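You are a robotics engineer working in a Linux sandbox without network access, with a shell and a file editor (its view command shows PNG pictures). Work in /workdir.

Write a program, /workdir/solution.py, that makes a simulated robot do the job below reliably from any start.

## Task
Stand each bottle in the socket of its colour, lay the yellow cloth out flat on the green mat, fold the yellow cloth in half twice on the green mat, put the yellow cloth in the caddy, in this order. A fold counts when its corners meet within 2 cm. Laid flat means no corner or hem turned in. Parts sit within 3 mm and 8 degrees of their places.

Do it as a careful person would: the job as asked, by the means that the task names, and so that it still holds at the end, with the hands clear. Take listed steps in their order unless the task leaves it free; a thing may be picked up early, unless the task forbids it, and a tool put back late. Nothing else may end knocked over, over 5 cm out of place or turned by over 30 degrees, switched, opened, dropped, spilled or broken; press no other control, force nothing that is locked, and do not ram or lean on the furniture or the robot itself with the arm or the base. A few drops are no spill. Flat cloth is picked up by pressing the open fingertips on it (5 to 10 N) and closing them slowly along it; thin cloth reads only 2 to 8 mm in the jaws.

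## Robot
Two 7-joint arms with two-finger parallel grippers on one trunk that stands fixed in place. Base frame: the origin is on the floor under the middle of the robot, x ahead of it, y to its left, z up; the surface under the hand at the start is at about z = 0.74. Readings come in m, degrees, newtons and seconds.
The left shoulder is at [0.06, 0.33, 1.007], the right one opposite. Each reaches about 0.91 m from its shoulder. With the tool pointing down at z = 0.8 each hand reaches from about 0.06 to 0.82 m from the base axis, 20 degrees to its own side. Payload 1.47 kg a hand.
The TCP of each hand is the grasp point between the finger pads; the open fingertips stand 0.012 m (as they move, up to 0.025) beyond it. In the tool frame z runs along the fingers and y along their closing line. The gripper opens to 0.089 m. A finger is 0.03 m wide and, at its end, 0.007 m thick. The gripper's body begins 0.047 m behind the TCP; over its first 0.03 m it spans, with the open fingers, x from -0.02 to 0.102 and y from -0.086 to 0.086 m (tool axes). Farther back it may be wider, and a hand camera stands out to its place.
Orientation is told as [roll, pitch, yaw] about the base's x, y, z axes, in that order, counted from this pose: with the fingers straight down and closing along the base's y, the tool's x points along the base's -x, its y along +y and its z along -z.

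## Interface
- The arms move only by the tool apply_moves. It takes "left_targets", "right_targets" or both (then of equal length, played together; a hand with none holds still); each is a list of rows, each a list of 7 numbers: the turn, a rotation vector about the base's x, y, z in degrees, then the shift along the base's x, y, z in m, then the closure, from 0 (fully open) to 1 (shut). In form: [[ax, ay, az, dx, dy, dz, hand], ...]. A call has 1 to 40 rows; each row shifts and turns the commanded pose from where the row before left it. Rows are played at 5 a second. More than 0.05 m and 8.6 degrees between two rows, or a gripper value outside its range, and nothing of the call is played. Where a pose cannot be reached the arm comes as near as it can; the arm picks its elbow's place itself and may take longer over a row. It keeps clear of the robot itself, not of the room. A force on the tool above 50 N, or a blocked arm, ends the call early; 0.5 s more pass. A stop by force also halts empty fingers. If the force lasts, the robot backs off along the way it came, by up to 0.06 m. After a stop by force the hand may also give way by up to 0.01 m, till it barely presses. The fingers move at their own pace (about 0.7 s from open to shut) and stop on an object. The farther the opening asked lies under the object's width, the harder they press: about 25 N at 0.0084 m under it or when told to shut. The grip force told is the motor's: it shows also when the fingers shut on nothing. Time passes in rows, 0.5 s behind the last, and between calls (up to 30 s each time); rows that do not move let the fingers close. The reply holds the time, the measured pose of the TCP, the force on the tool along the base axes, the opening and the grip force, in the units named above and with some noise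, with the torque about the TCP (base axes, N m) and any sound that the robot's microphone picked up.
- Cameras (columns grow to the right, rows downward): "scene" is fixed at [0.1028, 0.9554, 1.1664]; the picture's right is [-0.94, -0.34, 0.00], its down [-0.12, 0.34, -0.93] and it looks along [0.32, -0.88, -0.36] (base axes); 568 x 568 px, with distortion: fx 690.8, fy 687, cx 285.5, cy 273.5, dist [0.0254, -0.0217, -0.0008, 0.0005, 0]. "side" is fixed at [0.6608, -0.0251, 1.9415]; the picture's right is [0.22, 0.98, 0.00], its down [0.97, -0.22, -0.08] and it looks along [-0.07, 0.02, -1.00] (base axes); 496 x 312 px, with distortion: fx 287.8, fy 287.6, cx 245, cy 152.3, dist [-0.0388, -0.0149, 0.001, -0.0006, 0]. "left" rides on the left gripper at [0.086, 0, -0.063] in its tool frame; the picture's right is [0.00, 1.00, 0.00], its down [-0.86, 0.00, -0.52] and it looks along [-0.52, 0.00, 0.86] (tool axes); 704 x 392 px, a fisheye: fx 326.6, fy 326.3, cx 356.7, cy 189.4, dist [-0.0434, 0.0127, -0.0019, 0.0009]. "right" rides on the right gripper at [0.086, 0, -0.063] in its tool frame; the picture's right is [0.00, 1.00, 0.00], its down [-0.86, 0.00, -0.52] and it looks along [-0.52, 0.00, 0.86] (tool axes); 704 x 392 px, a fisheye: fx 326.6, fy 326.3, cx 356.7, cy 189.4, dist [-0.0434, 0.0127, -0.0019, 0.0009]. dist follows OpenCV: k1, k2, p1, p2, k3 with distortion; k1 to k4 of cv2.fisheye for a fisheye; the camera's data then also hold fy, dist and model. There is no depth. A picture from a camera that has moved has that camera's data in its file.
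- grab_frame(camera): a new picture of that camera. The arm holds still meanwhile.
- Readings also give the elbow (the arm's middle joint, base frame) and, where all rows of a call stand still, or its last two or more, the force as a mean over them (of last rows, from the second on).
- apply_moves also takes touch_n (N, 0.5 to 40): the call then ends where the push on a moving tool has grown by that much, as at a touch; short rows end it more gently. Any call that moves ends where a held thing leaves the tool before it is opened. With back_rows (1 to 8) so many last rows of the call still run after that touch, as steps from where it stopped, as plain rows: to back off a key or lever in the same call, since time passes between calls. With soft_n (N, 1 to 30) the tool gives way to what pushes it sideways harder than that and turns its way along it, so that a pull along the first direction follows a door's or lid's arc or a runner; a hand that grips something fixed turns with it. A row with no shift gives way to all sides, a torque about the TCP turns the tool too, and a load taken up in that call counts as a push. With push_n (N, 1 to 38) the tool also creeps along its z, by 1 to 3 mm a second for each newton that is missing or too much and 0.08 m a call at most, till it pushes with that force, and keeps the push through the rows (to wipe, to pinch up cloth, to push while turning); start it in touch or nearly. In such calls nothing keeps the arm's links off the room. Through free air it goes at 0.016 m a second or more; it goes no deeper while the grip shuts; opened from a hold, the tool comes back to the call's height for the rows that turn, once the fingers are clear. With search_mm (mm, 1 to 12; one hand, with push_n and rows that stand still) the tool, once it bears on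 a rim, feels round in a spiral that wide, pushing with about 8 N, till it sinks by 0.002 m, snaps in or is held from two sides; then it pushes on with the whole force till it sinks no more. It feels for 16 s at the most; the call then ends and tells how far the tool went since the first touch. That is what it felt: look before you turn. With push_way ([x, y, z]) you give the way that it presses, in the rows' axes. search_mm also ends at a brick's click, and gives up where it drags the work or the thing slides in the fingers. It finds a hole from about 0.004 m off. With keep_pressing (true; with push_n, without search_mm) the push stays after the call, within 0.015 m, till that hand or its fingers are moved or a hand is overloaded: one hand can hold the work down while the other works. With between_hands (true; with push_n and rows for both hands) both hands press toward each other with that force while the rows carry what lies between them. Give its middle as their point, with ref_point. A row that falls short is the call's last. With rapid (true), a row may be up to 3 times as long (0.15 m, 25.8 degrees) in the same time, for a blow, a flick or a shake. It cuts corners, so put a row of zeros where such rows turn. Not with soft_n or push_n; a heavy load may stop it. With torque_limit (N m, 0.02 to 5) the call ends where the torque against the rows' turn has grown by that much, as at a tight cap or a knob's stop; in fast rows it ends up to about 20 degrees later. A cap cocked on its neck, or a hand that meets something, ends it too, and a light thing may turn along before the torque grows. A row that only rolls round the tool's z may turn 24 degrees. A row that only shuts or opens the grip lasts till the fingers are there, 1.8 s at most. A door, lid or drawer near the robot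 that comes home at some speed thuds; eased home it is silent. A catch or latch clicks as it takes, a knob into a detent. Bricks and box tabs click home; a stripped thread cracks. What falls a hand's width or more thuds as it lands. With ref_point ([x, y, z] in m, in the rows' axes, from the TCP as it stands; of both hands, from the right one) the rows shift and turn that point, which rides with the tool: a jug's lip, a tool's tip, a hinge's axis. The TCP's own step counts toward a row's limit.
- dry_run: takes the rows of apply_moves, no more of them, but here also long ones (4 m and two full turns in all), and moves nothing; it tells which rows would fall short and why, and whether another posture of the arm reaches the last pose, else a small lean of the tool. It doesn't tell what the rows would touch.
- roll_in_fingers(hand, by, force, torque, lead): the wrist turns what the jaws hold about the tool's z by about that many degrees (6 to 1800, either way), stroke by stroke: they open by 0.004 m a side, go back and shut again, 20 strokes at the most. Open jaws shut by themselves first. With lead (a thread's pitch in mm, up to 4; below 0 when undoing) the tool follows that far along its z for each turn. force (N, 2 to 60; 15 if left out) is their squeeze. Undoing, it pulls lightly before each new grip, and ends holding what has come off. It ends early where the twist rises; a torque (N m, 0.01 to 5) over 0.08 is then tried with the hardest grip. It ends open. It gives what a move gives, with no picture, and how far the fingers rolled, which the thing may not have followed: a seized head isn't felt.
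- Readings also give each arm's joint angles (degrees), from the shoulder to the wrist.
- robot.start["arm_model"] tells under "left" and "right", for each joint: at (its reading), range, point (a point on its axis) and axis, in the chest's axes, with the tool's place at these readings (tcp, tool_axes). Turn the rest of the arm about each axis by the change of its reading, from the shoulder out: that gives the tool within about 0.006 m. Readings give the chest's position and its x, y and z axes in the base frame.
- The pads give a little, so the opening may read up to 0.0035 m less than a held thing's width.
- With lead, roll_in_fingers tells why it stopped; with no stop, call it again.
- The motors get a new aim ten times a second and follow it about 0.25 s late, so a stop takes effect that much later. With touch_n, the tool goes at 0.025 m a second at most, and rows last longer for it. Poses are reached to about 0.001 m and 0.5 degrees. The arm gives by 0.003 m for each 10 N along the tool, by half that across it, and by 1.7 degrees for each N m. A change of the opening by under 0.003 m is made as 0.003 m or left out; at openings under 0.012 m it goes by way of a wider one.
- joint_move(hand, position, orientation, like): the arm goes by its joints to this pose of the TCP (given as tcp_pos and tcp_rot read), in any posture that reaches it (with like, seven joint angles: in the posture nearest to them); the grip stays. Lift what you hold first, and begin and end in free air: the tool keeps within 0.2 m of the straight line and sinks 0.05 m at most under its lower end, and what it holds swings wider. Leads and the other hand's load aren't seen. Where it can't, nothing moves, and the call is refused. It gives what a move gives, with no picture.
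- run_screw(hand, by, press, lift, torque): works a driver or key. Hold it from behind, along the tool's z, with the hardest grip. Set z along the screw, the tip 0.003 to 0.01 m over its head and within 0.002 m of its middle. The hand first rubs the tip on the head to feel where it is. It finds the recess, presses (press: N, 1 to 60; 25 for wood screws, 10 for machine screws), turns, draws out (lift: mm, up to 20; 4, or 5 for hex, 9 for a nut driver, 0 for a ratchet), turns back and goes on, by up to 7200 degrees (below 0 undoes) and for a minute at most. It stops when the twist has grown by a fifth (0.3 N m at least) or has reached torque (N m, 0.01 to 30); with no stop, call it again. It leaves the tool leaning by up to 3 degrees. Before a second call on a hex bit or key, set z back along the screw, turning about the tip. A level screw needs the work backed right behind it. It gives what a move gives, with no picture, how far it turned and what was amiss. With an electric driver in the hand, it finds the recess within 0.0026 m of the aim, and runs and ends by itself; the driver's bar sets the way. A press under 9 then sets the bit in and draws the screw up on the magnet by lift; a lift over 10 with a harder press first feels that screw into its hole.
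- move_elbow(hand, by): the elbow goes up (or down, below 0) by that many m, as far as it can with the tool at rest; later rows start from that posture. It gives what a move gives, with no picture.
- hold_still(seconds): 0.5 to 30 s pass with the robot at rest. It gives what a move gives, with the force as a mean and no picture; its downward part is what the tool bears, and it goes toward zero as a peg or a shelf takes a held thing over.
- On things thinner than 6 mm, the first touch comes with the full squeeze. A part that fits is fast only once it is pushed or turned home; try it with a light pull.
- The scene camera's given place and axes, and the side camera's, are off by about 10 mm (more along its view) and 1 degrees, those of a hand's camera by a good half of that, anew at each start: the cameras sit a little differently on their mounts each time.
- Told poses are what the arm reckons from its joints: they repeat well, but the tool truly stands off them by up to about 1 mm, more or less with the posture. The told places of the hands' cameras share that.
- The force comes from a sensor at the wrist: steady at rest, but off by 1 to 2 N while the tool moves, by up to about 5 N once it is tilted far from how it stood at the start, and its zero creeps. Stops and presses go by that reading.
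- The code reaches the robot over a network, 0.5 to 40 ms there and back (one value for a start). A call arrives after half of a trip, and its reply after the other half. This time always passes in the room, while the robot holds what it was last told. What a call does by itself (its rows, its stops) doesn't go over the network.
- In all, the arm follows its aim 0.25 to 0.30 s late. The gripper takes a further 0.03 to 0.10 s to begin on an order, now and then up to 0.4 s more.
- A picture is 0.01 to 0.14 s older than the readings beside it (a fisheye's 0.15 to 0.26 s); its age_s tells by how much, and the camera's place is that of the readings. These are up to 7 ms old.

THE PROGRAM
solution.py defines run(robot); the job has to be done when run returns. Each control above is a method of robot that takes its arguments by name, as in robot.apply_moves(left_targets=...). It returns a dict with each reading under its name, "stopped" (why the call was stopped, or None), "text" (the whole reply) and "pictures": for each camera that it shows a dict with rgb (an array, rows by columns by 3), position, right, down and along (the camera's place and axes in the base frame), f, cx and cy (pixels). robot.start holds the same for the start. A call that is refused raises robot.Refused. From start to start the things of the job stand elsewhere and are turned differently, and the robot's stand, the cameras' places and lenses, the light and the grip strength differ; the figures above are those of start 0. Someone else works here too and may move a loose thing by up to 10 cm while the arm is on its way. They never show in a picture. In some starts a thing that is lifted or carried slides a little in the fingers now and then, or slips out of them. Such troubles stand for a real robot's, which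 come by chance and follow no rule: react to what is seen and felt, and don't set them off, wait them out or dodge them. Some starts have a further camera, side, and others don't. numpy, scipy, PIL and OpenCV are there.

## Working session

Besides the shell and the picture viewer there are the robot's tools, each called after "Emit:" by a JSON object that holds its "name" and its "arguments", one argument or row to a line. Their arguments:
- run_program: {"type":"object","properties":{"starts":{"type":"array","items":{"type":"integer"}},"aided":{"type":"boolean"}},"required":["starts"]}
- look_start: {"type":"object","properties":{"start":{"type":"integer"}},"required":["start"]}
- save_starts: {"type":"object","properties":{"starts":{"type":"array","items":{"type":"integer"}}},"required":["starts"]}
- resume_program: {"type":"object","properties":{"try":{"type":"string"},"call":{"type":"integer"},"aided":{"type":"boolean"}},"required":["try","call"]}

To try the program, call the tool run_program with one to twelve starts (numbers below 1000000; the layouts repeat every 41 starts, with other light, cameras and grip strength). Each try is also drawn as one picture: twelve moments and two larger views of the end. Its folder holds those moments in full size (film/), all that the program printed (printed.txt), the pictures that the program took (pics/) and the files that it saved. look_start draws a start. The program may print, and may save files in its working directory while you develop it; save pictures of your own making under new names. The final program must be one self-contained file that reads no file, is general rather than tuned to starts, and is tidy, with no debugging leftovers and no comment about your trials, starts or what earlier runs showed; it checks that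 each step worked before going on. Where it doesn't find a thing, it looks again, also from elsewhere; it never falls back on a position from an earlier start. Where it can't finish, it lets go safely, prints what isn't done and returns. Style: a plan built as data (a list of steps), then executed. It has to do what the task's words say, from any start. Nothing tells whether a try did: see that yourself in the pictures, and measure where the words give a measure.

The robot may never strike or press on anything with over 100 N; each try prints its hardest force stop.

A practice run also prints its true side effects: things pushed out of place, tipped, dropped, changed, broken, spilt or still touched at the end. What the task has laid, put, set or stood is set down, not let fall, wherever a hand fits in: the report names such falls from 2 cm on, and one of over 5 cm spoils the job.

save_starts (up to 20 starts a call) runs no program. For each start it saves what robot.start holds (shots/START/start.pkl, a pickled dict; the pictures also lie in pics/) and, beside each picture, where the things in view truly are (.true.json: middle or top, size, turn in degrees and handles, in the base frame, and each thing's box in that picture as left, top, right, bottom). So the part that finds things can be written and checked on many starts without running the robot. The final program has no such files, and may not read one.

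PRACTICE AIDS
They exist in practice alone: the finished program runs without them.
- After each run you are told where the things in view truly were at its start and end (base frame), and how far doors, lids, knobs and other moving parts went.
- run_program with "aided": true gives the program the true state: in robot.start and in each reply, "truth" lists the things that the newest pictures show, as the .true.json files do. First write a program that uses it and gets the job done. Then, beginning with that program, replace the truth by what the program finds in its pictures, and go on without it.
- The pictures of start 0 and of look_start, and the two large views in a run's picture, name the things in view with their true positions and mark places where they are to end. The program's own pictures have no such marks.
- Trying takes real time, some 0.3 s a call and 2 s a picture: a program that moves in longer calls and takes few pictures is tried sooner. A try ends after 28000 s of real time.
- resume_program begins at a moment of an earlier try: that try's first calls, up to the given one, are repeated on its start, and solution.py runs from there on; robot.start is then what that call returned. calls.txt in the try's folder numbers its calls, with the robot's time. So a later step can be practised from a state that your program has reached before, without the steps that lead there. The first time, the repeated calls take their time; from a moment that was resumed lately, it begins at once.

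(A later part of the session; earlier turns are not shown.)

```bash
cd /workdir; cat dev/src/10_core.py
```

```text
"""Stand the bottles in their sockets, spread the cloth, fold it twice and put it in the caddy."""
from collections import Counter
from contextlib import suppress
from dataclasses import dataclass, field, replace
from itertools import permutations
from typing import Callable

import cv2
import numpy as np
from scipy import ndimage
from scipy.optimize import least_squares
from scipy.spatial.transform import Rotation

TABLE = 0.74
UP = np.array([0.0, 0.0, 1.0])
HANDS = ("left", "right")
SIDE = {"left": 1, "right": -1}
OTHER = {"left": "right", "right": "left"}
SHOULDER = {"left": np.array([0.06, 0.33, 1.007]), "right": np.array([0.06, -0.33, 1.007])}
ELBOW_OUT = {"left": 0.6, "right": 0.40}    # how far to its side each elbow may swing
ELBOW_LOW = 1.02                            # with the elbow that high the forearm clears the bottles
JOINT_MARGINS = (30, 6, 45, 6, 6, 6, 6)     # how far from its ends each joint is kept
HOVER = 0.145                               # fingertips that high clear every bottle
OPEN = 0.089
TIP = 0.025                                 # from the TCP to the tips of the shut fingers
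FINGERS_DOWN = np.diag([-1.0, 1.0, -1.0])


class Trouble(Exception):
    """A step did not come out as it should."""


# ---------------------------------------------------------------- geometry

def vec(*values):
    return np.array(values, float)


def norm(v):
    return np.linalg.norm(v, axis=-1)


def unit(v):
    v = np.asarray(v, float)
    return v / np.maximum(norm(v), 1e-12)[..., None]


def heading(degrees):
    a = np.radians(degrees)
    return np.stack([np.cos(a), np.sin(a)], axis=-1)


def bearing(v):
    return float(np.degrees(np.arctan2(v[1], v[0])))


def across(v):
    """The level vector a quarter turn to the left of v."""
    return np.stack([-v[..., 1], v[..., 0]], axis=-1)


def turned(points, degrees):
    c, s = heading(degrees)
    return np.asarray(points, float) @ np.array([[c, s], [-s, c]])


def at(xy, height=0.0):
    """Points that far above the table."""
    xy = np.asarray(xy, float)[..., :2]
    return np.concatenate([xy, np.zeros(xy.shape[:-1] + (1,)) + TABLE + height], axis=-1)


def wrap(degrees, middle=0.0):
    return (degrees - middle + 180.0) % 360.0 - 180.0 + middle


def to_segment(points, a, b):
    """Distances of points from the segment a-b."""
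    t = np.clip((points - a) @ (b - a) / max((b - a) @ (b - a), 1e-12), 0, 1)
    return norm(points - a - t[..., None] * (b - a))


def tilt(lean):
    """The turn that points downward fingers toward this level way, by its length in degrees."""
    return Rotation.from_rotvec([lean[1], -lean[0], 0.0], degrees=True)


@dataclass
class Pose:
    """Place of the shut fingertips, turn about the vertical, the level way in which the
    fingers lean (its length in degrees) and the opening (None: as it is)."""
    tip: np.ndarray
    yaw: float
    lean: np.ndarray = field(default_factory=lambda: np.zeros(2))
    gap: float = None

    @classmethod
    def of(cls, tip, turn, near_yaw, gap=None):
        """The pose of a hand turned so from fingers down; its yaw is counted near the one given."""
        along = turn.apply(-UP)
        lean = unit(along[:2]) * np.degrees(np.arccos(np.clip(-along[2], -1, 1)))
        return cls(tip, wrap(bearing((tilt(-lean) * turn).apply([1.0, 0.0, 0.0])), near_yaw), lean, gap)

    @property
    def turn(self):
        return tilt(self.lean) * Rotation.from_euler("z", self.yaw, degrees=True)

    @property
    def axes(self):
        return self.turn.as_matrix() @ FINGERS_DOWN

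    @property
    def tcp(self):
        return self.tip - TIP * self.axes[:, 2]

    def shifted(self, by, **changes):
        return replace(self, tip=self.tip + by, **changes)

    def toward(self, other, t):
        return Pose(self.tip + t * (other.tip - self.tip), self.yaw + t * (other.yaw - self.yaw),
                    self.lean + t * (other.lean - self.lean), self.gap + t * (other.gap - self.gap))


def extension(hand, pose):
    """The distance from the shoulder to the wrist at this pose."""
    along = pose.axes[:, 2]
    flange = pose.tcp - 0.247 * along - SHOULDER[hand]
    way = unit(flange) - 0.2 * UP
    return norm(flange - 0.076 * unit(way - along * (way @ along)))


def slack(hand, pose):
    """How much farther the arm could stretch or fold at this pose."""
    length = extension(hand, pose)
    return min(0.632 - length, length - 0.18)


def reachable(hand, pose):
    """The pose with as little lean, away from the shoulder or toward it, added as the arm needs."""
    outward = unit(pose.tip[:2] - SHOULDER[hand][:2]) * np.sign(extension(hand, pose) - 0.4)
    for extra in range(60):
        leaning = replace(pose, lean=pose.lean + extra * outward)
        if slack(hand, leaning) > 0:
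            break
    return leaning


def gripper_boxes(gap):
    """Boxes that hold one half of the gripper, in the tool's axes."""
    half = (gap or 0.0) / 2
    return np.array([((-0.015, half, -0.030), (0.015, half + 0.011, TIP)),
                     ((-0.016, half, -0.047), (0.016, half + 0.030, -0.030)),
                     ((-0.020, 0.0, -0.130), (0.020, half + 0.048, -0.047)),
                     ((-0.038, 0.0, -0.300), (0.038, 0.055, -0.050)),
                     ((0.0, 0.0, -0.130), (0.105, 0.030, -0.047)),
                     ((-0.062, 0.0, -0.130), (0.0, 0.030, -0.083))])


def gripper_points(pose):
    """Points all over the gripper at this pose."""
    shares = np.moveaxis(np.mgrid[0:1:3j, 0:1:2j, 0:1:4j], 0, -1).reshape(-1, 1, 3)
    low, high = np.moveaxis(gripper_boxes(pose.gap), 1, 0)
    points = (low + shares * (high - low)).reshape(-1, 3)
    return pose.tcp + np.vstack([points, points * (1, -1, 1)]) @ pose.axes.T


def clearance(pose, points):
    """The least distance between the gripper at this pose and these points."""
    q = (points - pose.tcp) @ pose.axes
    q[:, 1] = abs(q[:, 1])
    boxes = gripper_boxes(pose.gap)
    beyond = np.maximum(boxes[:, 0] - q[:, None], q[:, None] - boxes[:, 1])
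    return float((norm(beyond.clip(0)) + beyond.max(axis=2).clip(None, 0)).min(initial=1.0))


def easy_yaw(hand, tip):
    """The yaw at which the last joint stands in the middle of its range."""
    return bearing(tip[:2] - SHOULDER[hand][:2]) + 180.0 * SIDE[hand]


def yaw_fits(hand, pose, margin=15.0):
    return abs(pose.yaw - easy_yaw(hand, pose.tip)) < 180.0 - margin


# ---------------------------------------------------------------- cameras

class View:
    """A picture with its camera. mount corrects the told camera: a turn and a shift in its axes."""

    def __init__(self, picture, mount):
        self.rgb = np.ascontiguousarray(picture["rgb"])
        u, _, vt = np.linalg.svd(np.array([picture[k] for k in ("right", "down", "along")], float).T)
        self.told_axes, self.told_place = u @ vt, np.array(picture["position"], float)
        self.focus = vec(picture["f"], picture.get("fy", picture["f"]))
        self.centre = vec(picture["cx"], picture["cy"])
        self.dist = np.array(picture["dist"], float)
        self.mount = mount
        hsv = cv2.cvtColor(cv2.GaussianBlur(self.rgb, (0, 0), 0.7).astype(np.float32) / 255, cv2.COLOR_RGB2HSV)
        self.hue, self.sat, self.val = cv2.split(hsv)
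        self.mat = (abs(self.hue - 118) < 52) & (self.sat > 0.08) & (self.sat < 0.36) & (self.val > 0.2)
        self.mat_rgb = np.median(self.rgb[self.mat], axis=0) if self.mat.sum() > 2000 else vec(105, 122, 102)
        self.mat_level = self.mat_rgb.max() / 255

    @property
    def axes(self):
        return self.told_axes @ Rotation.from_rotvec(self.mount[:3]).as_matrix()

    @property
    def place(self):
        return self.told_place + self.told_axes @ self.mount[3:]

    def project(self, points):
        q = (np.asarray(points, float) - self.place) @ self.axes
        r = np.hypot(q[..., 0], q[..., 1]) + 1e-12
        t = np.minimum(np.arctan2(r, q[..., 2]), 1.6)
        stretch = t * (1 + t * t * np.polyval(self.dist[::-1], t * t)) / r
        return q[..., :2] * stretch[..., None] * self.focus + self.centre

    def rays(self, pixels):
        n = (np.asarray(pixels, float) - self.centre) / self.focus
        t = seen = np.maximum(norm(n), 1e-9)
        for _ in range(6):
            t = seen / (1 + t * t * np.polyval(self.dist[::-1], t * t))
        q = np.concatenate([n * (np.sin(t) / seen)[..., None], np.cos(t)[..., None]], axis=-1)
        return q @ self.axes.T

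    def hit(self, pixels, height=0.0):
        rays = self.rays(pixels)
        return self.place + rays * ((TABLE + height - self.place[2]) / rays[..., 2])[..., None]

    def inside(self, pixels):
        rows, columns = self.hue.shape
        return ((pixels > 2) & (pixels < (columns - 3, rows - 3))).all(axis=-1) & (norm(pixels - self.centre) < 340)

    def clear(self, pixels):
        """Which pixels lie inside and are not hidden by the hand's own, nearly shut fingers."""
        below = pixels[..., 1] - self.centre[1] - 20
        wedge = (below > 0) & (abs(pixels[..., 0] - self.centre[0]) < 70 + 0.5 * below + 2 * (below - 110).clip(0))
        return self.inside(pixels) & ~wedge

    def tones(self):
        """How much more red and how much less blue than the mat each pixel is."""
        tone = np.log((cv2.GaussianBlur(self.rgb.astype(np.float32), (0, 0), 0.7) + 4) / (self.mat_rgb + 4))
        return tone[..., 0] - tone[..., 1], tone[..., 1] - tone[..., 2]

    def colour(self, hue):
        """How much each pixel is of that strong hue (None: white), from 0 to 1."""
        if hue is None:
            bright = np.clip((self.val * (1 - self.sat) / self.mat_level - 0.85) / 0.25, 0, 1)
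            return bright * np.clip((0.36 - self.sat) / 0.08, 0, 1) * ~self.mat
        width = 7 if 15 < hue < 60 else 15
        near = np.clip((width + 4 - abs(wrap(self.hue - hue))) / 4, 0, 1)
        return near * np.clip((self.sat - (0.58 if 15 < hue < 60 else 0.38)) / 0.08, 0, 1) * (self.val > 0.1)


def sample(image, pixels):
    """The image at these pixels (any shape of at least two axes); 0 outside."""
    if not pixels.size:
        return np.zeros(pixels.shape[:-1] + image.shape[2:])
    grid = pixels.reshape(-1, pixels.shape[-2], 2).astype(np.float32)
    out = cv2.remap(image.astype(np.float32), grid[..., 0], grid[..., 1], cv2.INTER_LINEAR)
    return out.reshape(pixels.shape[:-1] + image.shape[2:])


class Grid:
    """A level raster over the table: rows along x, columns along y."""

    def __init__(self, low, high, cell):
        self.low, self.cell = np.asarray(low, float), cell
        self.shape = tuple(int(n) for n in np.round((np.asarray(high) - self.low) / cell))
        self.xy = self.low + cell * np.moveaxis(np.indices(self.shape), 0, -1)

    def index(self, xy):
        return (np.asarray(xy)[..., :2] - self.low) / self.cell

    def read(self, image, xy, outside=0.0):
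        index = np.moveaxis(self.index(xy), -1, 0)
        values = ndimage.map_coordinates(image.astype(float), index.reshape(2, -1), order=1, cval=outside)
        return values.reshape(index.shape[1:])

    def ring_mean(self, image, inner, outer):
        n = int(outer / self.cell) + 1
        r = self.cell * np.hypot(*np.mgrid[-n:n + 1, -n:n + 1])
        kernel = ((r >= inner) & (r <= outer)).astype(np.float32)
        return cv2.filter2D(image.astype(np.float32), -1, kernel / kernel.sum())

    def peak(self, image):
        index = np.unravel_index(np.argmax(image), self.shape)
        return self.xy[index].copy(), float(image[index])


# ---------------------------------------------------------------- arms

class Chain:
    """An arm's joints, to foresee which postures a way of the hand leads through."""

    def __init__(self, hand, model, chest):
        self.hand = hand
        self.zero, self.range = np.array(model["at"]), np.array(model["range"])
        self.points, self.lines = np.array(model["point"]) + chest, unit(model["axis"])
        self.tcp, self.axes = np.array(model["tcp"]) + chest, np.array(model["tool_axes"]).T

    def solve(self, angles):
        """The TCP, the tool's axes, the Jacobian, and the places of the elbow and of its housing."""
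        turn, shift, points, lines = np.eye(3), np.zeros(3), [], []
        for point, line, angle in zip(self.points, self.lines, np.radians(angles - self.zero)):
            points.append(turn @ point + shift)
            lines.append(turn @ line)
            turn = turn @ cv2.Rodrigues(line * angle)[0]
            shift = points[-1] - turn @ point
        tcp = turn @ self.tcp + shift
        jacobian = np.hstack([np.cross(lines, tcp - np.array(points)), lines]).T
        return tcp, turn @ self.axes, jacobian, np.array([points[3], points[3] - 0.095 * lines[3]])

    def track(self, angles, tcp, axes):
        for _ in range(2):
            here, turn, jacobian, _ = self.solve(angles)
            miss = np.append(tcp - here, cv2.Rodrigues(axes @ turn.T)[0])
            angles = angles + np.degrees(jacobian.T @ np.linalg.solve(jacobian @ jacobian.T + 1e-5 * np.eye(6), miss))
        return angles

    def swivels(self, start):
        """Other postures for the same pose of the tool, that the joints reach with the tool straying and sinking little."""
        tcp, axes = self.solve(start)[:2]
        mirrored = self.track(wrap(start * vec(1, -1, 1, 1, 1, 1, 1) + vec(180, 0, 180, 0, 0, 0, 0)), tcp, axes)
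        ends = [(angles, sign * np.linalg.svd(self.solve(angles)[2])[2][-1]) for angles in (start, mirrored) for sign in (1, -1)]
        for _ in range(24):
            for k, (angles, way) in enumerate(ends):
                free = np.linalg.svd(self.solve(angles)[2])[2][-1]
                way = free * np.sign(free @ way)
                ends[k] = angles, _ = self.track(angles + 12 * way, tcp, axes), way
                strays = np.array([self.solve(start + t * (angles - start))[0] - tcp for t in (0.25, 0.5, 0.75)])
                if norm(strays).max() < 0.09 and -strays[:, 2].min() < max(tcp[2] - TIP - TABLE - HOVER, 0.008):
                    yield angles

    def strains(self, angles, path):
        """For each pose: above 0 where a joint comes to its end, or the elbow too far in, out or down."""
        side = SIDE[self.hand]
        for pose in path:
            angles = self.track(angles, pose.tcp, pose.axes)
            beyond = (np.maximum(angles - self.range[:, 1], self.range[:, 0] - angles) + JOINT_MARGINS).max()
            elbow = self.solve(angles)[3]
            inward = min(0.17, 0.2 + 0.4 * side * pose.tcp[1]) - side * elbow[0, 1]
            outward = (side * elbow[:, 1]).max() - ELBOW_OUT[self.hand]
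            yield max(outward, 0.3 * inward, ELBOW_LOW - elbow[:, 2].min(), 0.001 * beyond)

    def rate(self, angles, path):
        """For how many poses of the path the arm stays unstrained, and how much it has to spare just after them."""
        worst = np.maximum.accumulate(list(self.strains(angles, path)))
        return int((worst <= 0).sum()), -worst[min((worst <= 0).sum() + 2, len(path) - 1)]

    def best_posture(self, angles, path):
        """The posture from which the arm gets farthest along the path unstrained (None: this one)."""
        best, rating = None, self.rate(angles, path)
        if rating[0] < len(path):
            rating = (rating[0], rating[1] + 0.005)
            for other in self.swivels(angles):
                rating, best = max((rating, best), (self.rate(other, path), other), key=lambda option: option[0])
                if rating > (len(path), 0.015):
                    break
        return best


def between(start, goal, count):
    goal = replace(goal, gap=start.gap) if goal.gap is None else goal
    return [start.toward(goal, k / count) for k in range(1, count + 1)]


def rows_needed(start, goal, step, turn):
    swing = np.hypot(goal.yaw - start.yaw, norm(goal.lean - start.lean))
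    return max(1, int(np.ceil(max(norm(goal.tip - start.tip) / step, swing / turn))))


class Arms:
    """Moves the hands through poses and takes their pictures."""

    def __init__(self, robot):
        self.robot, self.reply = robot, robot.start
        self.asked_gap = {h: 0.0 if self.reply[h + "_finger_force"] > 2 else min(self.gap(h), OPEN) for h in HANDS}
        self.mount = {h: np.zeros(6) for h in HANDS}
        self.chain = {h: Chain(h, robot.start["arm_model"][h], robot.start["chest position"]) for h in HANDS}

    def angles(self, hand):
        return np.array(self.reply[hand + "_joint angles"])

    def gap(self, hand):
        return self.reply[hand + "_finger_gap"]

    def holds(self, hand):
        return self.asked_gap[hand] == 0 and self.gap(hand) > 0.0005

    def pose(self, hand):
        turn = Rotation.from_euler("xyz", self.reply[hand + "_tcp_rot"], degrees=True)
        tip = np.array(self.reply[hand + "_tcp_pos"]) + TIP * turn.apply(-UP)
        return Pose.of(tip, turn, easy_yaw(hand, tip) + SIDE[hand] * self.angles(hand)[6], self.asked_gap[hand])

    @property
    def touched(self):
        return "as was asked" in self.reply["text"]

    @property
    def lost(self):
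        return "left the tool" in self.reply["text"]

    def play(self, rows, **options):
        """Plays rows (turn, shift, opening) for each hand, until they end or are stopped."""
        count = len(next(iter(rows.values())))
        for first in range(0, count, 40):
            part = {h: r[first:first + 40] for h, r in rows.items()}
            targets = {h + "_targets": [[*map(float, row[:6]), float(np.clip(1 - row[6] / OPEN, 0, 1))] for row in r]
                       for h, r in part.items()}
            self.reply = self.robot.apply_moves(**targets, **options)
            self.asked_gap.update({h: r[-1][6] for h, r in part.items()})
            if self.reply["stopped"]:
                if not (self.touched or self.lost or "search_mm" in options):
                    raise Trouble(self.reply["stopped"])
                return
            if "would meet" in self.reply["text"] or "out of reach" in self.reply["text"]:
                raise Trouble("an arm fell short of its way")

    def paths(self, ways, step, turn):
        """The poses, row by row and all hands in step, from where the hands are through their ways."""
        ways = {h: w if isinstance(w, list) else [w] for h, w in ways.items()}
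        paths = {h: [self.pose(h)] for h in ways}
        for goals in zip(*ways.values()):
            count = max(rows_needed(paths[h][-1], goal, step, turn) for h, goal in zip(ways, goals))
            for h, goal in zip(ways, goals):
                paths[h] += between(paths[h][-1], goal, count)
        return paths

    def follow(self, paths, rest=0, **options):
        rows = {h: [[*Rotation.from_matrix(b.axes @ a.axes.T).as_rotvec(degrees=True), *(b.tcp - a.tcp), b.gap]
                    for a, b in zip(path, path[1:])] for h, path in paths.items()}
        self.play({h: r + [[0] * 6 + [r[-1][6]]] * rest for h, r in rows.items()}, **options)

    def go(self, ways, step=0.04, turn=7.5, **options):
        """Takes each hand through its poses, and rests for so many rows."""
        self.follow(self.paths(ways, step, turn), **options)

    def meets(self, hand, pose, force, step=0.005):
        """Goes to the pose, feeling for things in the way. A touch counts when a second try confirms it."""
        for _ in range(2):
            self.go({hand: pose}, step=step, touch_n=force)
            if not self.touched:
                return False
        return True

    def tuck(self, hand, way):
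        """In free air: swings the elbow to where it stays tucked in along that way. Tells for how many rows it does."""
        chain, path = self.chain[hand], self.paths({hand: way}, 0.05, 12)[hand][1:]
        posture = chain.best_posture(self.angles(hand), path)
        if posture is not None:
            self.reply = self.robot.joint_move(hand=hand, position=self.reply[hand + "_tcp_pos"],
                                               orientation=self.reply[hand + "_tcp_rot"], like=posture.tolist())
        return chain.rate(self.angles(hand), path)[0]

    def travel(self, ways, rest=0):
        """go, for empty hands in free air: in as many legs as it takes to keep the elbows tucked in."""
        paths = self.paths(ways, 0.04, 7.5)
        while len(next(iter(paths.values()))) > 1:
            count = max(min(self.tuck(hand, path[1:]) for hand, path in paths.items()), 3)
            last = count + 1 >= len(next(iter(paths.values())))
            self.follow({h: path[:count + 1] for h, path in paths.items()}, rest=rest * last)
            paths = {h: path[count:] for h, path in paths.items()}

    def set_gap(self, hands, gap, rest=0):
        self.play({h: [[0] * 6 + [gap]] * (1 + rest) for h in hands})

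    def look(self, hand):
        return View(self.robot.grab_frame(camera=hand)["pictures"][hand], self.mount[hand])

    def viewpoint(self, hand, xy, height, yaw, lean=22.0, gap=OPEN):
        """A pose, the fingers that high, from which the hand's camera looks at xy."""
        pose = Pose(at(xy, height), yaw, -lean * heading(yaw), gap)
        for _ in range(3):
            leaning = reachable(hand, pose)
            camera = leaning.tcp + leaning.axes @ vec(0.086, 0, -0.063)
            along = leaning.axes @ vec(-0.45, 0, 0.89)
            miss = np.asarray(xy) - (camera + along * (TABLE - camera[2]) / along[2])[:2]
            pose = pose.shifted(np.append(0.7 * miss, 0))
        return reachable(hand, pose)
```

```bash
cd /workdir; cat dev/src/20_caddy.py dev/src/25_cloth.py
```

```text
# ---------------------------------------------------------------- seeing the caddy and the bottles

FLOOR = 0.004                               # the caddy's floor, above the table
RIM = 0.031                                 # the top of the sockets and of the tray's wall
TRAY = vec(0.105, 0.116)                    # half the tray's inside; the caddy's axes start at its middle
CADDY_BOX = (vec(-0.109, -0.192), vec(0.181, 0.120))


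@dataclass(frozen=True)
class Bottle:
    name: str
    hue: float
    radius: float
    height: float                           # of its cap's top
    nozzle: float
    socket: tuple                           # in the caddy's axes

    @property
    def shoulder(self):
        return self.height - 0.0225

    @property
    def top(self):
        return self.height + self.nozzle

    @property
    def profile(self):
        """Circles (height, radius) that make up its shape."""
        return np.array([*((z, self.radius) for z in np.linspace(0.001, self.shoulder, 16)),
                         (self.shoulder + 0.0055, 0.87 * self.radius),
                         *((self.height - z, 0.011) for z in (0.0115, 0.008, 0.004, 0.0))])


BOTTLES = (
    Bottle("red", 4, 0.021, 0.097, 0.017, (-0.0497, -0.154)),
    Bottle("purple", 276, 0.018, 0.101, 0.0, (0.0503, -0.154)),
    Bottle("white", None, 0.0155, 0.093, 0.017, (0.1453, -0.1534)),
    Bottle("blue", 219, 0.0225, 0.118, 0.0, (0.145, 0.0846)),
    Bottle("orange", 24, 0.020, 0.108, 0.0, (0.1452, -0.0694)),
    Bottle("green", 132, 0.0155, 0.093, 0.017, (0.1452, 0.0086)),
)
SOCKET_PLAY, SOCKET_WALL = 0.0017, 0.0033


def in_caddy(caddy, local):
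    """Base-frame places of points given in the axes of the caddy (x, y, yaw)."""
    return caddy[:2] + turned(local, caddy[2])


def caddy_corners(caddy):
    (x0, y0), (x1, y1) = CADDY_BOX
    return in_caddy(caddy, np.array([(x0, y0), (x1, y0), (x1, y1), (x0, y1)]))


def circles(base, axis, profile, count=40):
    """Points on circles round an axis, and their outward directions."""
    first = unit(np.cross(axis, vec(0.3, 1, 0.01)))
    around = heading(np.arange(count) * 360.0 / count) @ np.array([first, np.cross(axis, first)])
    points = base + profile[:, :1, None] * axis + profile[:, 1:, None] * around
    return points.reshape(-1, 3), np.tile(around, (len(profile), 1))


def depth_in_discs(view, points, base, axis, profile):
    """How far inside each circle the line of sight to each point passes."""
    rays = points - view.place
    reach = ((base - view.place) @ axis + profile[:, 0]) / (rays @ axis)[:, None]
    crossings = view.place + reach[..., None] * rays[:, None]
    return profile[:, 1] - norm(crossings - base - profile[:, :1] * axis)


def outline(view, base, profile, axis=UP):
    """Points on the outline of a turned shape as the view sees it, and their outward directions."""
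    points, outward = circles(base, axis, profile)
    free = depth_in_discs(view, points, base, axis, profile).max(axis=1) < 0.0001
    return points[free], outward[free]


def socket_outline(view, base, bottle):
    """The outline of a socket and of the floor seen through it."""
    inner = bottle.radius + SOCKET_PLAY
    points, outward = outline(view, base, np.array([(z, inner + SOCKET_WALL) for z in np.linspace(0, RIM - FLOOR, 6)]))
    bore = np.array([(0, inner), (RIM - FLOOR, inner)])
    edge, away = circles(base, UP, bore)
    open_ = depth_in_discs(view, edge, base, UP, bore).min(axis=1) > -0.0001
    return np.vstack([points, edge[open_]]), np.vstack([outward, -away[open_]])


def measure_edges(view, hue, points, outward, reach):
    """Finds where the colour ends near each point. Gives which were found, their pixels and normals."""
    pixels = view.project(points)
    tangent = np.cross(outward, UP)
    normals = unit(across(view.project(points + 0.001 * tangent) - pixels))
    normals *= np.sign(((view.project(points + 0.001 * outward) - pixels) * normals).sum(axis=1))[:, None]
    steps = np.arange(-reach - 2, reach + 2.1, 0.5)
    line = pixels[:, None] + steps[:, None] * normals[:, None]
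    rgb = sample(view.rgb, line)
    if hue is None:
        strength = rgb.min(axis=2)
    else:
        tint = cv2.cvtColor(np.float32([[[hue, 1, 1]]]), cv2.COLOR_HSV2RGB)[0, 0]
        strength = rgb @ unit(tint - tint.mean())
    drop = strength[:, :-4] - strength[:, 4:]
    own = sample(view.colour(hue), line)
    best = np.argmax(drop * np.exp(-0.5 * (steps[2:-2] / reach) ** 2), axis=1).clip(2, drop.shape[1] - 3)
    rows = np.arange(len(best))
    before, middle, after = (drop[rows, best + k] for k in (-1, 0, 1))
    bend = np.maximum(2 * middle - before - after, 1e-6)
    offset = steps[best + 2] + 0.5 * np.clip(0.5 * (after - before) / bend, -1, 1)
    found = (middle > 10) & (own[rows, best - 1] > 0.4) & (own[rows, best + 6] < 0.5) & view.inside(pixels)
    return found, pixels + offset[:, None] * normals, normals


def spot_caddy(views):
    """The rough pose of the caddy, by its six rings, or None."""
    grid = Grid((0.15, -0.5), (1.0, 0.6), 0.003)
    pixels = [v.project(at(grid.xy, RIM)) for v in views]
    maps = []
    for bottle in BOTTLES:
        r = bottle.radius + SOCKET_PLAY
        scores = []
        for view, px in zip(views, pixels):
            own = sample(view.colour(bottle.hue), px)
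            scores.append(grid.ring_mean(own, r - 0.002, r + 0.004) - 0.5 * grid.ring_mean(own, 0, 0.5 * r)
                          - grid.ring_mean(own, r + 0.012, r + 0.020))
        maps.append(ndimage.gaussian_filter(ndimage.maximum_filter(np.max(scores, axis=0).clip(0), 5), 1.5))
    best = (0.0, None)
    for yaw in range(0, 360, 3):
        total = sum(np.roll(m, np.round(-turned(b.socket, yaw) / grid.cell).astype(int), (0, 1))
                    for m, b in zip(maps, BOTTLES))
        xy, score = grid.peak(total)
        if score > best[0]:
            best = (score, vec(*xy, yaw))
    return best[1]


def fit_caddy(views, caddy, mounts=(), reaches=(9, 4, 2.5)):
    """Refines the caddy's pose, and these camera mounts with it. Gives the pose and the count of edges that agree."""
    def unpack(x):
        for k, mount in enumerate(mounts):
            mount[:] = x[4 + 6 * k:10 + 6 * k]
        return x[:3]

    def misfit(x):
        pose = unpack(x)
        parts = [((view.project(at(in_caddy(pose, local[:, :2]), local[:, 2:])) - pixels) * normals).sum(axis=1) + x[3]
                 for view, local, pixels, normals in edges]
        return np.concatenate([*parts, (x - start)[:4] / vec(0.02, 0.02, 5, 1), x[4:] / spread])

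    spread = np.tile([0.009] * 3 + [0.005] * 3, len(mounts))
    x = start = np.concatenate([caddy, [0.0], *mounts])
    for reach in reaches:
        edges = []
        for view in views:
            rows = []
            for bottle in BOTTLES:
                points, outward = socket_outline(view, at(in_caddy(x[:3], bottle.socket), FLOOR), bottle)
                found, pixels, normals = measure_edges(view, bottle.hue, points, outward, reach)
                local = np.column_stack([turned(points[:, :2] - x[:2], -x[2]), points[:, 2] - TABLE])
                rows.append(np.hstack([local, pixels, normals])[found])
            edges.append((view, *np.split(np.vstack(rows), [3, 5], axis=1)))
        fit = least_squares(misfit, x, loss="cauchy", f_scale=reach / 4, x_scale="jac")
        x = fit.x
        unpack(x)
    return x[:3], int((abs(fit.fun[:-len(x)]) < 1).sum())


def fit_place(views, hue, shape, xy, reaches=(9, 4, 2.5)):
    """Refines the place of a thing whose outline shape(view, xy) gives. Also gives the share that agrees."""
    def misfit(x):
        parts = [((view.project(points + vec(*x[:2], 0)) - pixels) * normals).sum(axis=1) + x[2]
                 for view, points, pixels, normals in edges]
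        return np.concatenate([*parts, x / vec(0.01, 0.01, 0.1)])

    for reach in reaches:
        edges, expected = [], 0
        for view in views:
            points, outward = shape(view, xy)
            found, pixels, normals = measure_edges(view, hue, points, outward, reach)
            edges.append((view, points[found], pixels[found], normals[found]))
            expected += view.inside(pixels).sum()
        fit = least_squares(misfit, np.zeros(3), loss="cauchy", f_scale=reach / 4, x_scale="jac")
        xy = xy + fit.x[:2]
    return xy, (abs(fit.fun[:-3]) < 1.5).sum() / max(expected, 12)


def fit_bottle(views, bottle, xy):
    """The place of a standing bottle, by the part of it above the label."""
    def shape(view, xy):
        points, outward = outline(view, at(xy, FLOOR), bottle.profile)
        upper = points[:, 2] > TABLE + FLOOR + bottle.shoulder - (0.035 if bottle.hue is None else 0.008)
        return points[upper], outward[upper]

    return fit_place(views, bottle.hue, shape, xy)


def find_bottles(views, near, within):
    """The places of the standing bottles that these views show within that distance of a point."""
    grid = Grid(np.asarray(near) - within, np.asarray(near) + within, 0.003)
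    taken = [np.zeros(v.hue.shape, np.uint8) for v in views]
    places = {}
    for bottle in sorted(BOTTLES, key=lambda b: b.hue is None):
        score, r = 0, bottle.radius
        for view, mask in zip(views, taken):
            own = view.colour(bottle.hue) * (mask == 0 if bottle.hue is None else 1)
            shoulder = sample(own, view.project(at(grid.xy, FLOOR + bottle.shoulder + 0.004)))
            cap = sample(own, view.project(at(grid.xy, FLOOR + bottle.height)))
            score = score + (grid.ring_mean(shoulder, 0, 0.85 * r) * grid.ring_mean(cap, 0, 0.009)
                             - grid.ring_mean(shoulder, r + 0.004, r + 0.011)).clip(0)
        tries = []
        for _ in range(3):
            xy, value = grid.peak(score)
            if value > 0.15:
                tries.append(fit_bottle(views, bottle, xy))
            score = score * (norm(grid.xy - xy) > 0.015)
        xy, share = max(tries, key=lambda t: t[1], default=(None, 0))
        if share > 0.35:
            places[bottle] = xy
            for view, mask in zip(views, taken):
                shape = view.project(circles(at(xy, FLOOR), UP, bottle.profile + (0, 0.002))[0])
                cv2.fillConvexPoly(mask, cv2.convexHull(np.int32(shape)), 1)
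    return {b: places[b] for b in BOTTLES if b in places}


# ---------------------------------------------------------------- seeing the mat and the cloth

CLOTH = 0.31                                # the length of the cloth's hems
MAT = vec(0.54, 0.75)


def largest(mask):
    labels, count = ndimage.label(mask)
    return labels == 1 + np.argmax(np.bincount(labels.ravel(), minlength=2)[1:]) if count else mask


def find_mat(views):
    """The mat's near right and far left corners, by its near and left edges, or None."""
    grid = Grid((0.1, -0.5), (1.0, 0.7), 0.003)
    seen = np.zeros(grid.shape, bool)
    for view in views:
        red, yellow = view.tones()
        pixels = view.project(at(grid.xy))
        seen |= (sample(np.hypot(red, yellow) < 0.09, pixels) > 0.5) & view.inside(pixels)
    xy = grid.xy[largest(ndimage.binary_opening(seen, iterations=3))]
    if len(xy) * grid.cell ** 2 < 0.08:
        return None
    near_right = vec(np.percentile(xy[:, 0], 0.5) - 0.002, np.percentile(xy[:, 1], 99.5) + 0.002 - MAT[1])
    return near_right, near_right + MAT


def fit_line(points):
    """A point on the best line through these points, its direction from first to last, and the largest miss."""
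    middle = points.mean(axis=0)
    way = np.linalg.svd(points - middle, full_matrices=False)[2][0]
    way = way * np.sign(way @ (points[-1] - points[0]) or 1)
    return middle, way, float(abs((points - middle) @ across(way)).max())


def crossing(first, second):
    (a, u, _), (b, v, _) = first, second
    return a + u * ((b - a) @ across(v)) / (u @ across(v) or 1e-9)


@dataclass
class Corner:
    """A point of the cloth's outline that may be one of its own corners."""
    place: np.ndarray
    inward: np.ndarray
    angle: float
    index: int                              # along the outline
    promise: float


class Cloth:
    """The cloth's footprint: the spots that the nearest view shows yellow, where the others roughly agree."""
    STEP = 0.002

    def __init__(self, views, mat, height=0.002):
        self.grid = grid = Grid((0.1, -0.35), (0.95, 0.8), 0.0015)
        on_mat = ((grid.xy > mat[0] + 0.008) & (grid.xy < mat[1] - 0.008)).all(axis=-1)
        nearest, mask, agreed = np.full(grid.shape, 9.0), np.zeros(grid.shape, bool), np.ones(grid.shape, bool)
        for view in views:
            pixels = view.project(at(grid.xy, height))
            red, yellow, light = (sample(image, pixels) for image in (*view.tones(), view.val))
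            own = (yellow > 0.40) | ndimage.binary_erosion(on_mat & (red > 0.18) & (yellow > 0.08))
            own &= (red > 0.02) & (red < 0.34 + 0.17 * yellow) & (light > 0.1)
            distance = np.where(view.clear(pixels), norm(grid.xy - view.place[:2]), 9.0)
            mask = np.where(distance < nearest, own, mask)
            agreed &= ndimage.binary_dilation(own | (distance > 0.5), iterations=4)
            nearest = np.minimum(nearest, distance)
        unseen = nearest > 1
        self.mask = ndimage.binary_fill_holes(largest(ndimage.binary_opening(mask & agreed)))
        self.area = self.mask.sum() * grid.cell ** 2
        self.found = self.area > 0.06 * CLOTH ** 2
        if self.found:
            self.whole = not (ndimage.binary_dilation(self.mask, iterations=2) & unseen).any()
            self.middle = grid.xy[self.mask].mean(axis=0)
            self.outline = self.trace()
            back, ahead = (unit(np.roll(self.outline, k, axis=0) - self.outline) for k in (10, -10))
            self.angles = np.degrees(np.arctan2((across(ahead) * back).sum(axis=1), (ahead * back).sum(axis=1))) % 360

    def trace(self):
        """The outline in even steps, counterclockwise."""
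        contour = max(cv2.findContours(np.uint8(self.mask), cv2.RETR_EXTERNAL, cv2.CHAIN_APPROX_NONE)[0], key=len)
        points = self.grid.low + self.grid.cell * contour[:, 0, ::-1]
        points = points if cv2.contourArea(np.float32(points), True) > 0 else points[::-1]
        points = ndimage.gaussian_filter1d(points, 0.8, axis=0, mode="wrap")
        points = np.vstack([points, points[:1]])
        run = np.append(0, np.cumsum(norm(np.diff(points, axis=0))))
        steps = np.arange(0, run[-1] - self.STEP / 2, self.STEP)
        return np.column_stack([np.interp(steps, run, points[:, k]) for k in (0, 1)])

    def stretch(self, index, start, end):
        """The outline between two distances from one of its points."""
        count = round(abs(end - start) / self.STEP) + 1
        return self.outline[(index + np.round(np.linspace(start, end, count) / self.STEP).astype(int)) % len(self.outline)]

    def covers(self, xy):
        return self.grid.read(self.mask, xy) > 0.5

    def corners(self):
        """The outline's sharp, outward turns, counterclockwise."""
        angle, found = self.angles, []
        for index in np.flatnonzero((angle == ndimage.minimum_filter1d(angle, 21, mode="wrap")) & (angle < 140)):
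            sides = [fit_line(self.stretch(index, 0.006 * sign, 0.04 * sign)) for sign in (1, -1)]
            opening = (bearing(sides[1][1]) - bearing(sides[0][1])) % 360
            blunt = norm(crossing(*sides) - self.outline[index]) * np.sin(np.radians(min(opening, 90) / 2))
            doubt = (max(opening - 95, 0) / 20 + max(80 - opening, 0) / 60 + min(blunt / 0.004, 2)
                     + min(max(side[2] for side in sides) / 0.004, 1))
            found.append(Corner(self.outline[index], heading(bearing(sides[0][1]) + opening / 2), opening, index, 3 - doubt))
        return found

    def hem_promise(self, first, second):
        """How much the outline from one corner on to another looks like one hem."""
        angles = np.roll(self.angles, -first.index)[:(second.index - first.index) % len(self.angles)]
        length, span = len(angles) * self.STEP, norm(second.place - first.place)
        kinks = (abs(angles[10:-10] - 175) - 15).clip(0).sum() / 10
        return 8 * min(span, CLOTH) - 30 * max(span - CLOTH - 0.015, 0) - 15 * max(length - CLOTH - 0.02, 0) - kinks / 30

    def box(self):
        """The corners, counterclockwise, of the four straight sides that fit the outline."""
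        corners = cv2.boxPoints(cv2.minAreaRect(np.float32(self.outline * 1000))).astype(float) / 1000
        corners = corners if cv2.contourArea(np.float32(corners), True) > 0 else corners[::-1]
        for reach in (0.03, 0.012):
            lines = []
            for a, b in zip(corners, np.roll(corners, -1, axis=0)):
                along, aside = (self.outline - a) @ unit(b - a), (self.outline - a) @ across(unit(b - a))
                near = np.flatnonzero((abs(along / norm(b - a) - 0.5) < 0.38) & (abs(aside) < reach))
                lines.append(fit_line(self.outline[near[np.argsort(along[near])]] if len(near) > 15 else np.array([a, b])))
            corners = np.array([crossing(lines[k - 1], lines[k]) for k in range(4)])
        return corners

    def flaw(self):
        """How far the outline is off its box at the worst."""
        box = self.box()
        rim = np.vstack([np.linspace(a, b, 100, endpoint=False) for a, b in zip(box, np.roll(box, -1, axis=0))])
        apart = norm(rim[:, None] - self.outline)
        return max(apart.min(axis=0).max(), apart.min(axis=1).max())

    def corner_flaws(self):
        """The corners of its box, each with how far the cloth stays off it."""
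        return [(corner, norm(self.outline - corner).min()) for corner in self.box()]

    def sides(self):
        """The lengths of its box's sides, the shortest first."""
        box = self.box()
        return np.sort(norm(box - np.roll(box, 1, axis=0)))

    def fits(self, width, length, under, over, flaw):
        """Whether it is a rectangle of that size, within these bounds."""
        beyond = self.sides() - (width, width, length, length)
        return self.whole and ((-under < beyond) & (beyond < over)).all() and self.flaw() < flaw
```

```bash
cd /workdir; cat dev/src/30_job.py dev/src/40_bottles.py dev/src/45_room.py
```

```text
# ---------------------------------------------------------------- the job

OWN_SIDE = {"left": (0.0, 0.6), "right": (-0.3, 0.15)}     # the y's at which a hand clears the resting one
OUTLOOKS = ((0.0, 0.0), (-0.06, -0.06), (0.05, 0.05))       # where to look from next, when a look has not done


def above(hand, pose, height=HOVER):
    return reachable(hand, replace(pose, tip=at(pose.tip, height)))


class Job:
    """What is known of the table, and the hands that work on it."""

    def __init__(self, robot):
        self.arms = Arms(robot)
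        self.mat = None
        self.caddy = None
        self.home = None                    # where the caddy stood before it was slid aside
        self.bottles = {}
        self.cloth = None
        self.aim = None                     # where the cloth is to be looked for
        self.surveys = 0
        self.spreads = []                   # the cloth's area before each spreading
        self.laid_by = []                   # where the hands let go of it after the last one
        self.touch_ups = 0                  # how often it has been smoothed since
        self.folded = False                 # whether it has been laid down folded
        self.pinches = 0                    # how often the strip has been pinched for the second fold
        self.fold_way = None                # toward the corner where the two folds meet
        self.relaid = 0                     # how often it has been laid down anew since the second fold

    def rest_pose(self, hand):
        tip = vec(0.36, 0.46, 0.98) if hand == "left" else vec(0.27, -0.32, 1.0)
        return Pose(tip, 180.0 * SIDE[hand], vec(0, 0), OPEN)

    def rise(self, *hands, height=0.2):
        poses = {h: self.arms.pose(h) for h in hands}
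        low = {h: above(h, p, height) for h, p in poses.items() if p.tip[2] < TABLE + height - 0.005}
        if low:
            self.arms.travel(low)

    def rest(self, hand):
        if norm(self.arms.pose(hand).tip - self.rest_pose(hand).tip) > 0.02:
            self.rise(hand)
            self.arms.travel({hand: self.rest_pose(hand)})

    def look_from(self, hand, xy, height=0.2, yaw=180.0):
        self.rest(OTHER[hand])
        self.rise(hand)
        pose = self.arms.viewpoint(hand, xy, height, yaw * SIDE[hand])
        pose.tip[1] = np.clip(pose.tip[1], *OWN_SIDE[hand])
        self.arms.travel({hand: reachable(hand, pose)}, rest=2)
        return self.arms.look(hand)

    def look_with_both(self, xy, apart, gap):
        self.rise(*HANDS)
        self.arms.travel({h: self.arms.viewpoint(h, xy + vec(0, SIDE[h] * apart / 2), 0.32, 180.0 * SIDE[h], gap=gap)
                          for h in HANDS}, rest=2)
        return [self.arms.look(h) for h in HANDS]

    def look_at_caddy(self, hand):
        """Looks where the caddy is by now and which bottles stand in their sockets."""
        self.bottles = {}
        views = [self.look_from(hand, in_caddy(self.caddy, (0.04, -0.04)), yaw=yaw) for yaw in (150, 220)]
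        caddy, edges = fit_caddy(views, self.caddy)
        if edges < 120:
            raise Trouble("the caddy is not where it was")
        places = {bottle: fit_bottle(views, bottle, in_caddy(caddy, bottle.socket)) for bottle in BOTTLES}
        self.caddy, self.bottles = caddy, {bottle: xy for bottle, (xy, share) in places.items() if share > 0.35}

    def look_at_cloth(self):
        """Looks at the cloth from both hands, again and from elsewhere until all of it shows."""
        xy, self.cloth = self.mat[0] + (0.2, MAT[1] - 0.2) if self.aim is None else self.aim, None
        for aside in (*OUTLOOKS, (0.0, -0.25), (0.0, 0.0)):
            cloth = Cloth(self.look_with_both(np.clip(xy + aside, (0.34, -0.05), (0.6, 0.4)), 0.34, 0.014), self.mat)
            if cloth.found:
                self.cloth = cloth
                self.aim = xy = cloth.middle
                if cloth.whole:
                    break
        if not self.cloth:
            raise Trouble("the cloth is not to be seen")


def survey(job):
    """Finds the mat, the caddy and the bottles, and sets the hands' cameras right by the caddy's rings."""
    aside = vec(*OUTLOOKS[job.surveys % len(OUTLOOKS)])
    job.surveys += 1
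    job.bottles = {}
    views = job.look_with_both(vec(0.52, 0.05) + aside, 0.4, OPEN)
    guesses = [caddy for caddy in (job.caddy, spot_caddy(views)) if caddy is not None]
    job.caddy = None
    if not guesses:
        raise Trouble("the caddy is not to be seen")
    caddy, _ = max((fit_caddy(views, guess) for guess in guesses), key=lambda fit: fit[1])
    middle = in_caddy(caddy, (0.04, -0.04)) + aside / 2
    for hand in HANDS[::-1]:
        for yaw, outward in ((250, 0.06), (160, 0.0), (70, 0.0)):
            views.append(job.look_from(hand, middle + vec(0, outward * SIDE[hand]), yaw=yaw))
    caddy, edges = fit_caddy(views, caddy, list(job.arms.mount.values()))
    job.mat = find_mat(views[:2])
    if edges < 600 or job.mat is None:
        job.arms.mount = {hand: np.zeros(6) for hand in HANDS}
        raise Trouble("the caddy or the mat is not to be seen")
    job.caddy = caddy
    job.bottles = find_bottles(views[2:], caddy[:2], 0.3)
    if len(job.bottles) < len(BOTTLES):
        raise Trouble("a bottle is not to be seen")


# ---------------------------------------------------------------- the bottles

LOW_CARRY, HIGH_CARRY = 0.035, 0.135        # lifts that clear the caddy's rim, and the other bottles


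def bottle_points(places, without=None):
    """Points all over these bottles."""
    shapes = [circles(at(xy, FLOOR), UP, np.vstack([b.profile[1::2], (b.top, 0.002)]), 12)[0]
              for b, xy in places.items() if b != without]
    return np.vstack([np.zeros((0, 3)), *shapes])


@dataclass
class Hold:
    """A hand round an upright bottle at xy, leaning about its closing line."""
    bottle: Bottle
    xy: np.ndarray
    yaw: float
    lean: float

    def pose(self, lift=0.0, shut=False):
        pose = Pose(vec(0, 0, 0), self.yaw, self.lean * heading(self.yaw), 0.0 if shut else 2 * self.bottle.radius + 0.016)
        return replace(pose, tip=at(self.xy, max(FLOOR + self.bottle.top - 0.040, 0.068) + lift) + TIP * pose.axes[:, 2])

    def toward(self, other, t):
        return replace(self, xy=self.xy + t * (other.xy - self.xy), yaw=self.yaw + t * (other.yaw - self.yaw))


def plan_carry(job, bottle, lift):
    """The hand and its holds at the bottle and at the socket that leave the most room, or None."""
    source, target = job.bottles[bottle], in_caddy(job.caddy, bottle.socket)
    others = bottle_points(job.bottles, bottle)
    if lift < HIGH_CARRY and any(to_segment(xy, source, target) < b.radius + bottle.radius + 0.008
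                                 for b, xy in job.bottles.items() if b != bottle):
        return None
    options = []
    for hand in HANDS:
        astray = max(abs(y - np.clip(y, *OWN_SIDE[hand])) for y in (source[1], target[1]))
        for lean in (0, -12, 12, -24, 24):
            ends = []
            for xy in (source, target):
                holds = [Hold(bottle, xy, yaw * SIDE[hand], lean) for yaw in range(0, 360, 15)]
                holds = [h for h in holds if yaw_fits(hand, h.pose(), 50) and slack(hand, h.pose(lift)) > 0.004]
                ends.append([(min(clearance(h.pose(), others), 0.012), h) for h in holds])
            options += [(min(a, b) + 0.1 * (a + b) - 2e-5 * abs(p.yaw - q.yaw) - 2e-4 * abs(lean) - 0.2 * astray
                         - 1e-5 * abs(p.yaw - easy_yaw(hand, source)), hand, p, q)
                        for a, p in ends[0] for b, q in ends[1] if min(a, b) > 0.002]
    for _, hand, grasp, seat in sorted(options, key=lambda o: -o[0])[:40]:
        way = (replace(grasp.toward(seat, t).pose(lift), gap=2 * bottle.radius) for t in np.linspace(0, 1, 10))
        if all(clearance(pose, others) > 0.004 for pose in way):
            return hand, grasp, seat, lift
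    return None


def seated(job, bottle):
    return bottle in job.bottles and norm(job.bottles[bottle] - in_caddy(job.caddy, bottle.socket)) < 0.005


def grips(arms, hand, bottle):
    return abs(arms.gap(hand) - 2 * bottle.radius) < 0.004


def take_bottle(job, hand, grasp, way):
    """Looks at the bottle once more from over it and grips it. Gives the hold."""
    arms, bottle = job.arms, grasp.bottle
    job.rest(OTHER[hand])
    job.rise(hand, height=HOVER)
    arms.travel({hand: above(hand, grasp.pose())}, rest=2)
    xy, share = fit_bottle([arms.look(hand)], bottle, job.bottles.pop(bottle))
    if share < 0.35 or norm(xy - grasp.xy) > 0.006:
        raise Trouble(f"the {bottle.name} bottle is not where it was")
    grasp = replace(grasp, xy=xy)
    arms.tuck(hand, [grasp.pose(), *way])
    arms.go({hand: above(hand, grasp.pose(), HOVER - 0.015)})
    if arms.meets(hand, grasp.pose(), 5):
        raise Trouble(f"the hand met something at the {bottle.name} bottle")
    arms.set_gap([hand], 0.0)
    if not grips(arms, hand, bottle):
        raise Trouble(f"the fingers missed the {bottle.name} bottle")
    return grasp


def leave_bottle(job, hand, hold):
    """Opens, rises and looks where the bottle stands."""
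    arms, pose = job.arms, replace(job.arms.pose(hand), gap=hold.pose().gap)
    arms.set_gap([hand], pose.gap, rest=2)
    arms.go({hand: [pose.shifted(0.04 * UP), above(hand, pose, max(HOVER, pose.tip[2] - TABLE + 0.04))]}, step=0.02, rest=2)
    xy, share = fit_bottle([arms.look(hand)], hold.bottle, hold.xy)
    if share > 0.35:
        job.bottles[hold.bottle] = xy


def carry_bottle(arms, hand, grasp, seat, lift):
    """Takes the bottle over its socket, gently and feeling for it. Tells whether it got there."""
    arms.go({hand: grasp.pose(lift, True)}, step=0.012, rest=1)
    legs = int(max(norm(seat.xy - grasp.xy) / 0.05, abs(seat.yaw - grasp.yaw) / 50)) + 1
    for leg in range(1, legs + 1):
        if not grips(arms, hand, grasp.bottle) or arms.meets(hand, grasp.toward(seat, leg / legs).pose(lift, True), 2.5):
            return False
    return grips(arms, hand, grasp.bottle)


def lower_bottle(arms, hand, hold):
    """Lowers the bottle until it bears. Tells whether that is as deep as the floor."""
    if arms.meets(hand, hold.pose(-0.003, True), 3.5, 0.004) and arms.pose(hand).tip[2] > hold.pose(0.003).tip[2]:
        arms.play({hand: [[0] * 7] * 5}, push_n=5, push_way=[0, 0, -1])
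    return arms.pose(hand).tip[2] < hold.pose(0.015).tip[2]


def seat_bottle(arms, hand, seat):
    """Lowers the bottle into its socket, feeling for it if it bears on the rim. Tells whether it went in."""
    if not lower_bottle(arms, hand, seat) and grips(arms, hand, seat.bottle):
        arms.play({hand: [[0] * 7] * 3}, push_n=8, push_way=[0, 0, -1], search_mm=6)
    return arms.pose(hand).tip[2] < seat.pose(0.015).tip[2]


def stand_back(job, hand, grasp, seat):
    """Stands a bottle that has slid in the fingers on the tray's floor, at the nearest place on its way."""
    arms, way, room = job.arms, seat.xy - grasp.xy, TRAY - grasp.bottle.radius - 0.012
    came = share = np.clip((arms.pose(hand).tcp[:2] - grasp.xy) @ way / (way @ way), 0, 1)
    while share > 0 and (abs(turned(grasp.toward(seat, share).xy - job.caddy[:2], -job.caddy[2])) > room).any():
        share = max(share - 0.02, 0)
    spot = grasp.toward(seat, share)
    if arms.holds(hand) and share < came:
        lift = max(arms.pose(hand).tip[2] - spot.pose().tip[2], 2 * LOW_CARRY + 0.008)
        arms.go({hand: [grasp.toward(seat, came).pose(lift, True), spot.pose(lift, True)]}, step=0.008)
    if arms.holds(hand):
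        lower_bottle(arms, hand, spot)
    leave_bottle(job, hand, spot)


def stand_bottle(job):
    """Stands the bottle that is easiest to get at in its socket."""
    arms, waiting = job.arms, [b for b in job.bottles if not seated(job, b)]
    plans = (plan_carry(job, b, lift) for lift in (LOW_CARRY, HIGH_CARRY) for b in waiting)
    hand, grasp, seat, lift = next(filter(None, plans), (None,) * 4)
    if hand is None:
        raise Trouble("the hands can't get at any bottle")
    grasp = take_bottle(job, hand, grasp, [grasp.pose(lift), seat.pose(lift), seat.pose(), above(hand, seat.pose())])
    if not (carry_bottle(arms, hand, grasp, seat, lift) and seat_bottle(arms, hand, seat)):
        stand_back(job, hand, grasp, seat)
        raise Trouble(f"the {seat.bottle.name} bottle slid in the fingers")
    leave_bottle(job, hand, seat)
    if bottles_stand(job):
        job.look_at_caddy(hand)


def bottles_stand(job):
    return all(seated(job, bottle) for bottle in BOTTLES)


# ---------------------------------------------------------------- making room

FREE_WALLS = (vec(-0.107, 0.0), vec(0.0, 0.118))        # the middles of the tray's walls that no socket stands at
CADDY_WEIGHT = vec(0.06, -0.05)                         # its centre of mass with the bottles in their sockets
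LANE_WIDTH = CLOTH + 0.10


def wall_grips(job, way):
    """Hands and poses astride a wall of the tray, in line with the caddy's weight, the best first."""
    local = turned(way, -job.caddy[2])
    wall = max(FREE_WALLS, key=lambda w: abs(unit(w) @ local))
    normal = unit(wall)
    in_line = CADDY_WEIGHT + local * ((wall - CADDY_WEIGHT) @ normal) / (local @ normal)
    bottles, options = bottle_points(job.bottles), []
    for along in np.linspace(-0.07, 0.07, 15):
        spot = wall + along * across(normal)
        tip = at(in_caddy(job.caddy, spot), RIM - 0.015)
        near_cloth = job.cloth.covers(tip[:2] + 0.025 * heading(np.arange(0, 360, 30))).any()
        for hand in HANDS:
            for yaw in bearing(across(normal)) + job.caddy[2] + np.arange(-720, 720, 180):
                pose = Pose(tip, yaw, gap=0.022)
                ends = (pose, pose.shifted(np.append(way, 0)))
                if yaw_fits(hand, pose, 40) and all(slack(hand, p) > 0 for p in ends) and clearance(pose, bottles) > 0.006:
                    astray = max(abs(p.tip[1] - np.clip(p.tip[1], *OWN_SIDE[hand])) for p in ends)
                    cost = norm(spot - in_line) + astray + 0.1 * near_cloth + 1e-4 * abs(yaw - easy_yaw(hand, tip))
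                    options.append((cost, hand, pose))
    return [option[1:] for option in sorted(options, key=lambda o: o[0])]


def slide_caddy(job, way):
    """Takes the caddy by its wall, slides it that far and looks where it has come to."""
    arms, grips_found = job.arms, wall_grips(job, way)
    if not grips_found:
        raise Trouble("the hands can't get at the caddy's wall")
    hand, pose = grips_found[0]
    job.rest(OTHER[hand])
    job.rise(hand, height=HOVER)
    end = pose.shifted(np.append(way, 0))
    arms.tuck(hand, [above(hand, pose), pose, end])
    arms.go({hand: [above(hand, pose), pose.shifted(0.03 * UP)]})
    if arms.meets(hand, pose, 4):
        raise Trouble("the hand met something at the caddy's wall")
    arms.set_gap([hand], 0.0)
    job.bottles = {}
    arms.go({hand: replace(end, gap=0.0)}, step=0.006, rest=1)
    arms.set_gap([hand], pose.gap)
    arms.go({hand: [end.shifted(0.04 * UP), above(hand, end)]})
    job.caddy = job.caddy + np.append(way, 0)
    job.look_at_caddy(hand)


def room_wanted(job):
    """How far to the right the caddy has to go to leave the cloth a lane."""
    ys = caddy_corners(job.caddy)[:, 1]
    return min(ys.max() - (job.mat[1][1] - LANE_WIDTH), ys.min() - job.mat[0][1] + 0.003)


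def make_room(job):
    job.home = job.caddy if job.home is None else job.home
    slide_caddy(job, vec(0, -room_wanted(job)))


def has_room(job):
    return room_wanted(job) < 0.012


def put_caddy_back(job):
    slide_caddy(job, (job.home - job.caddy)[:2])


def caddy_is_back(job):
    return folded_twice(job) and (job.home is None or norm((job.home - job.caddy)[:2]) < 0.015)
```

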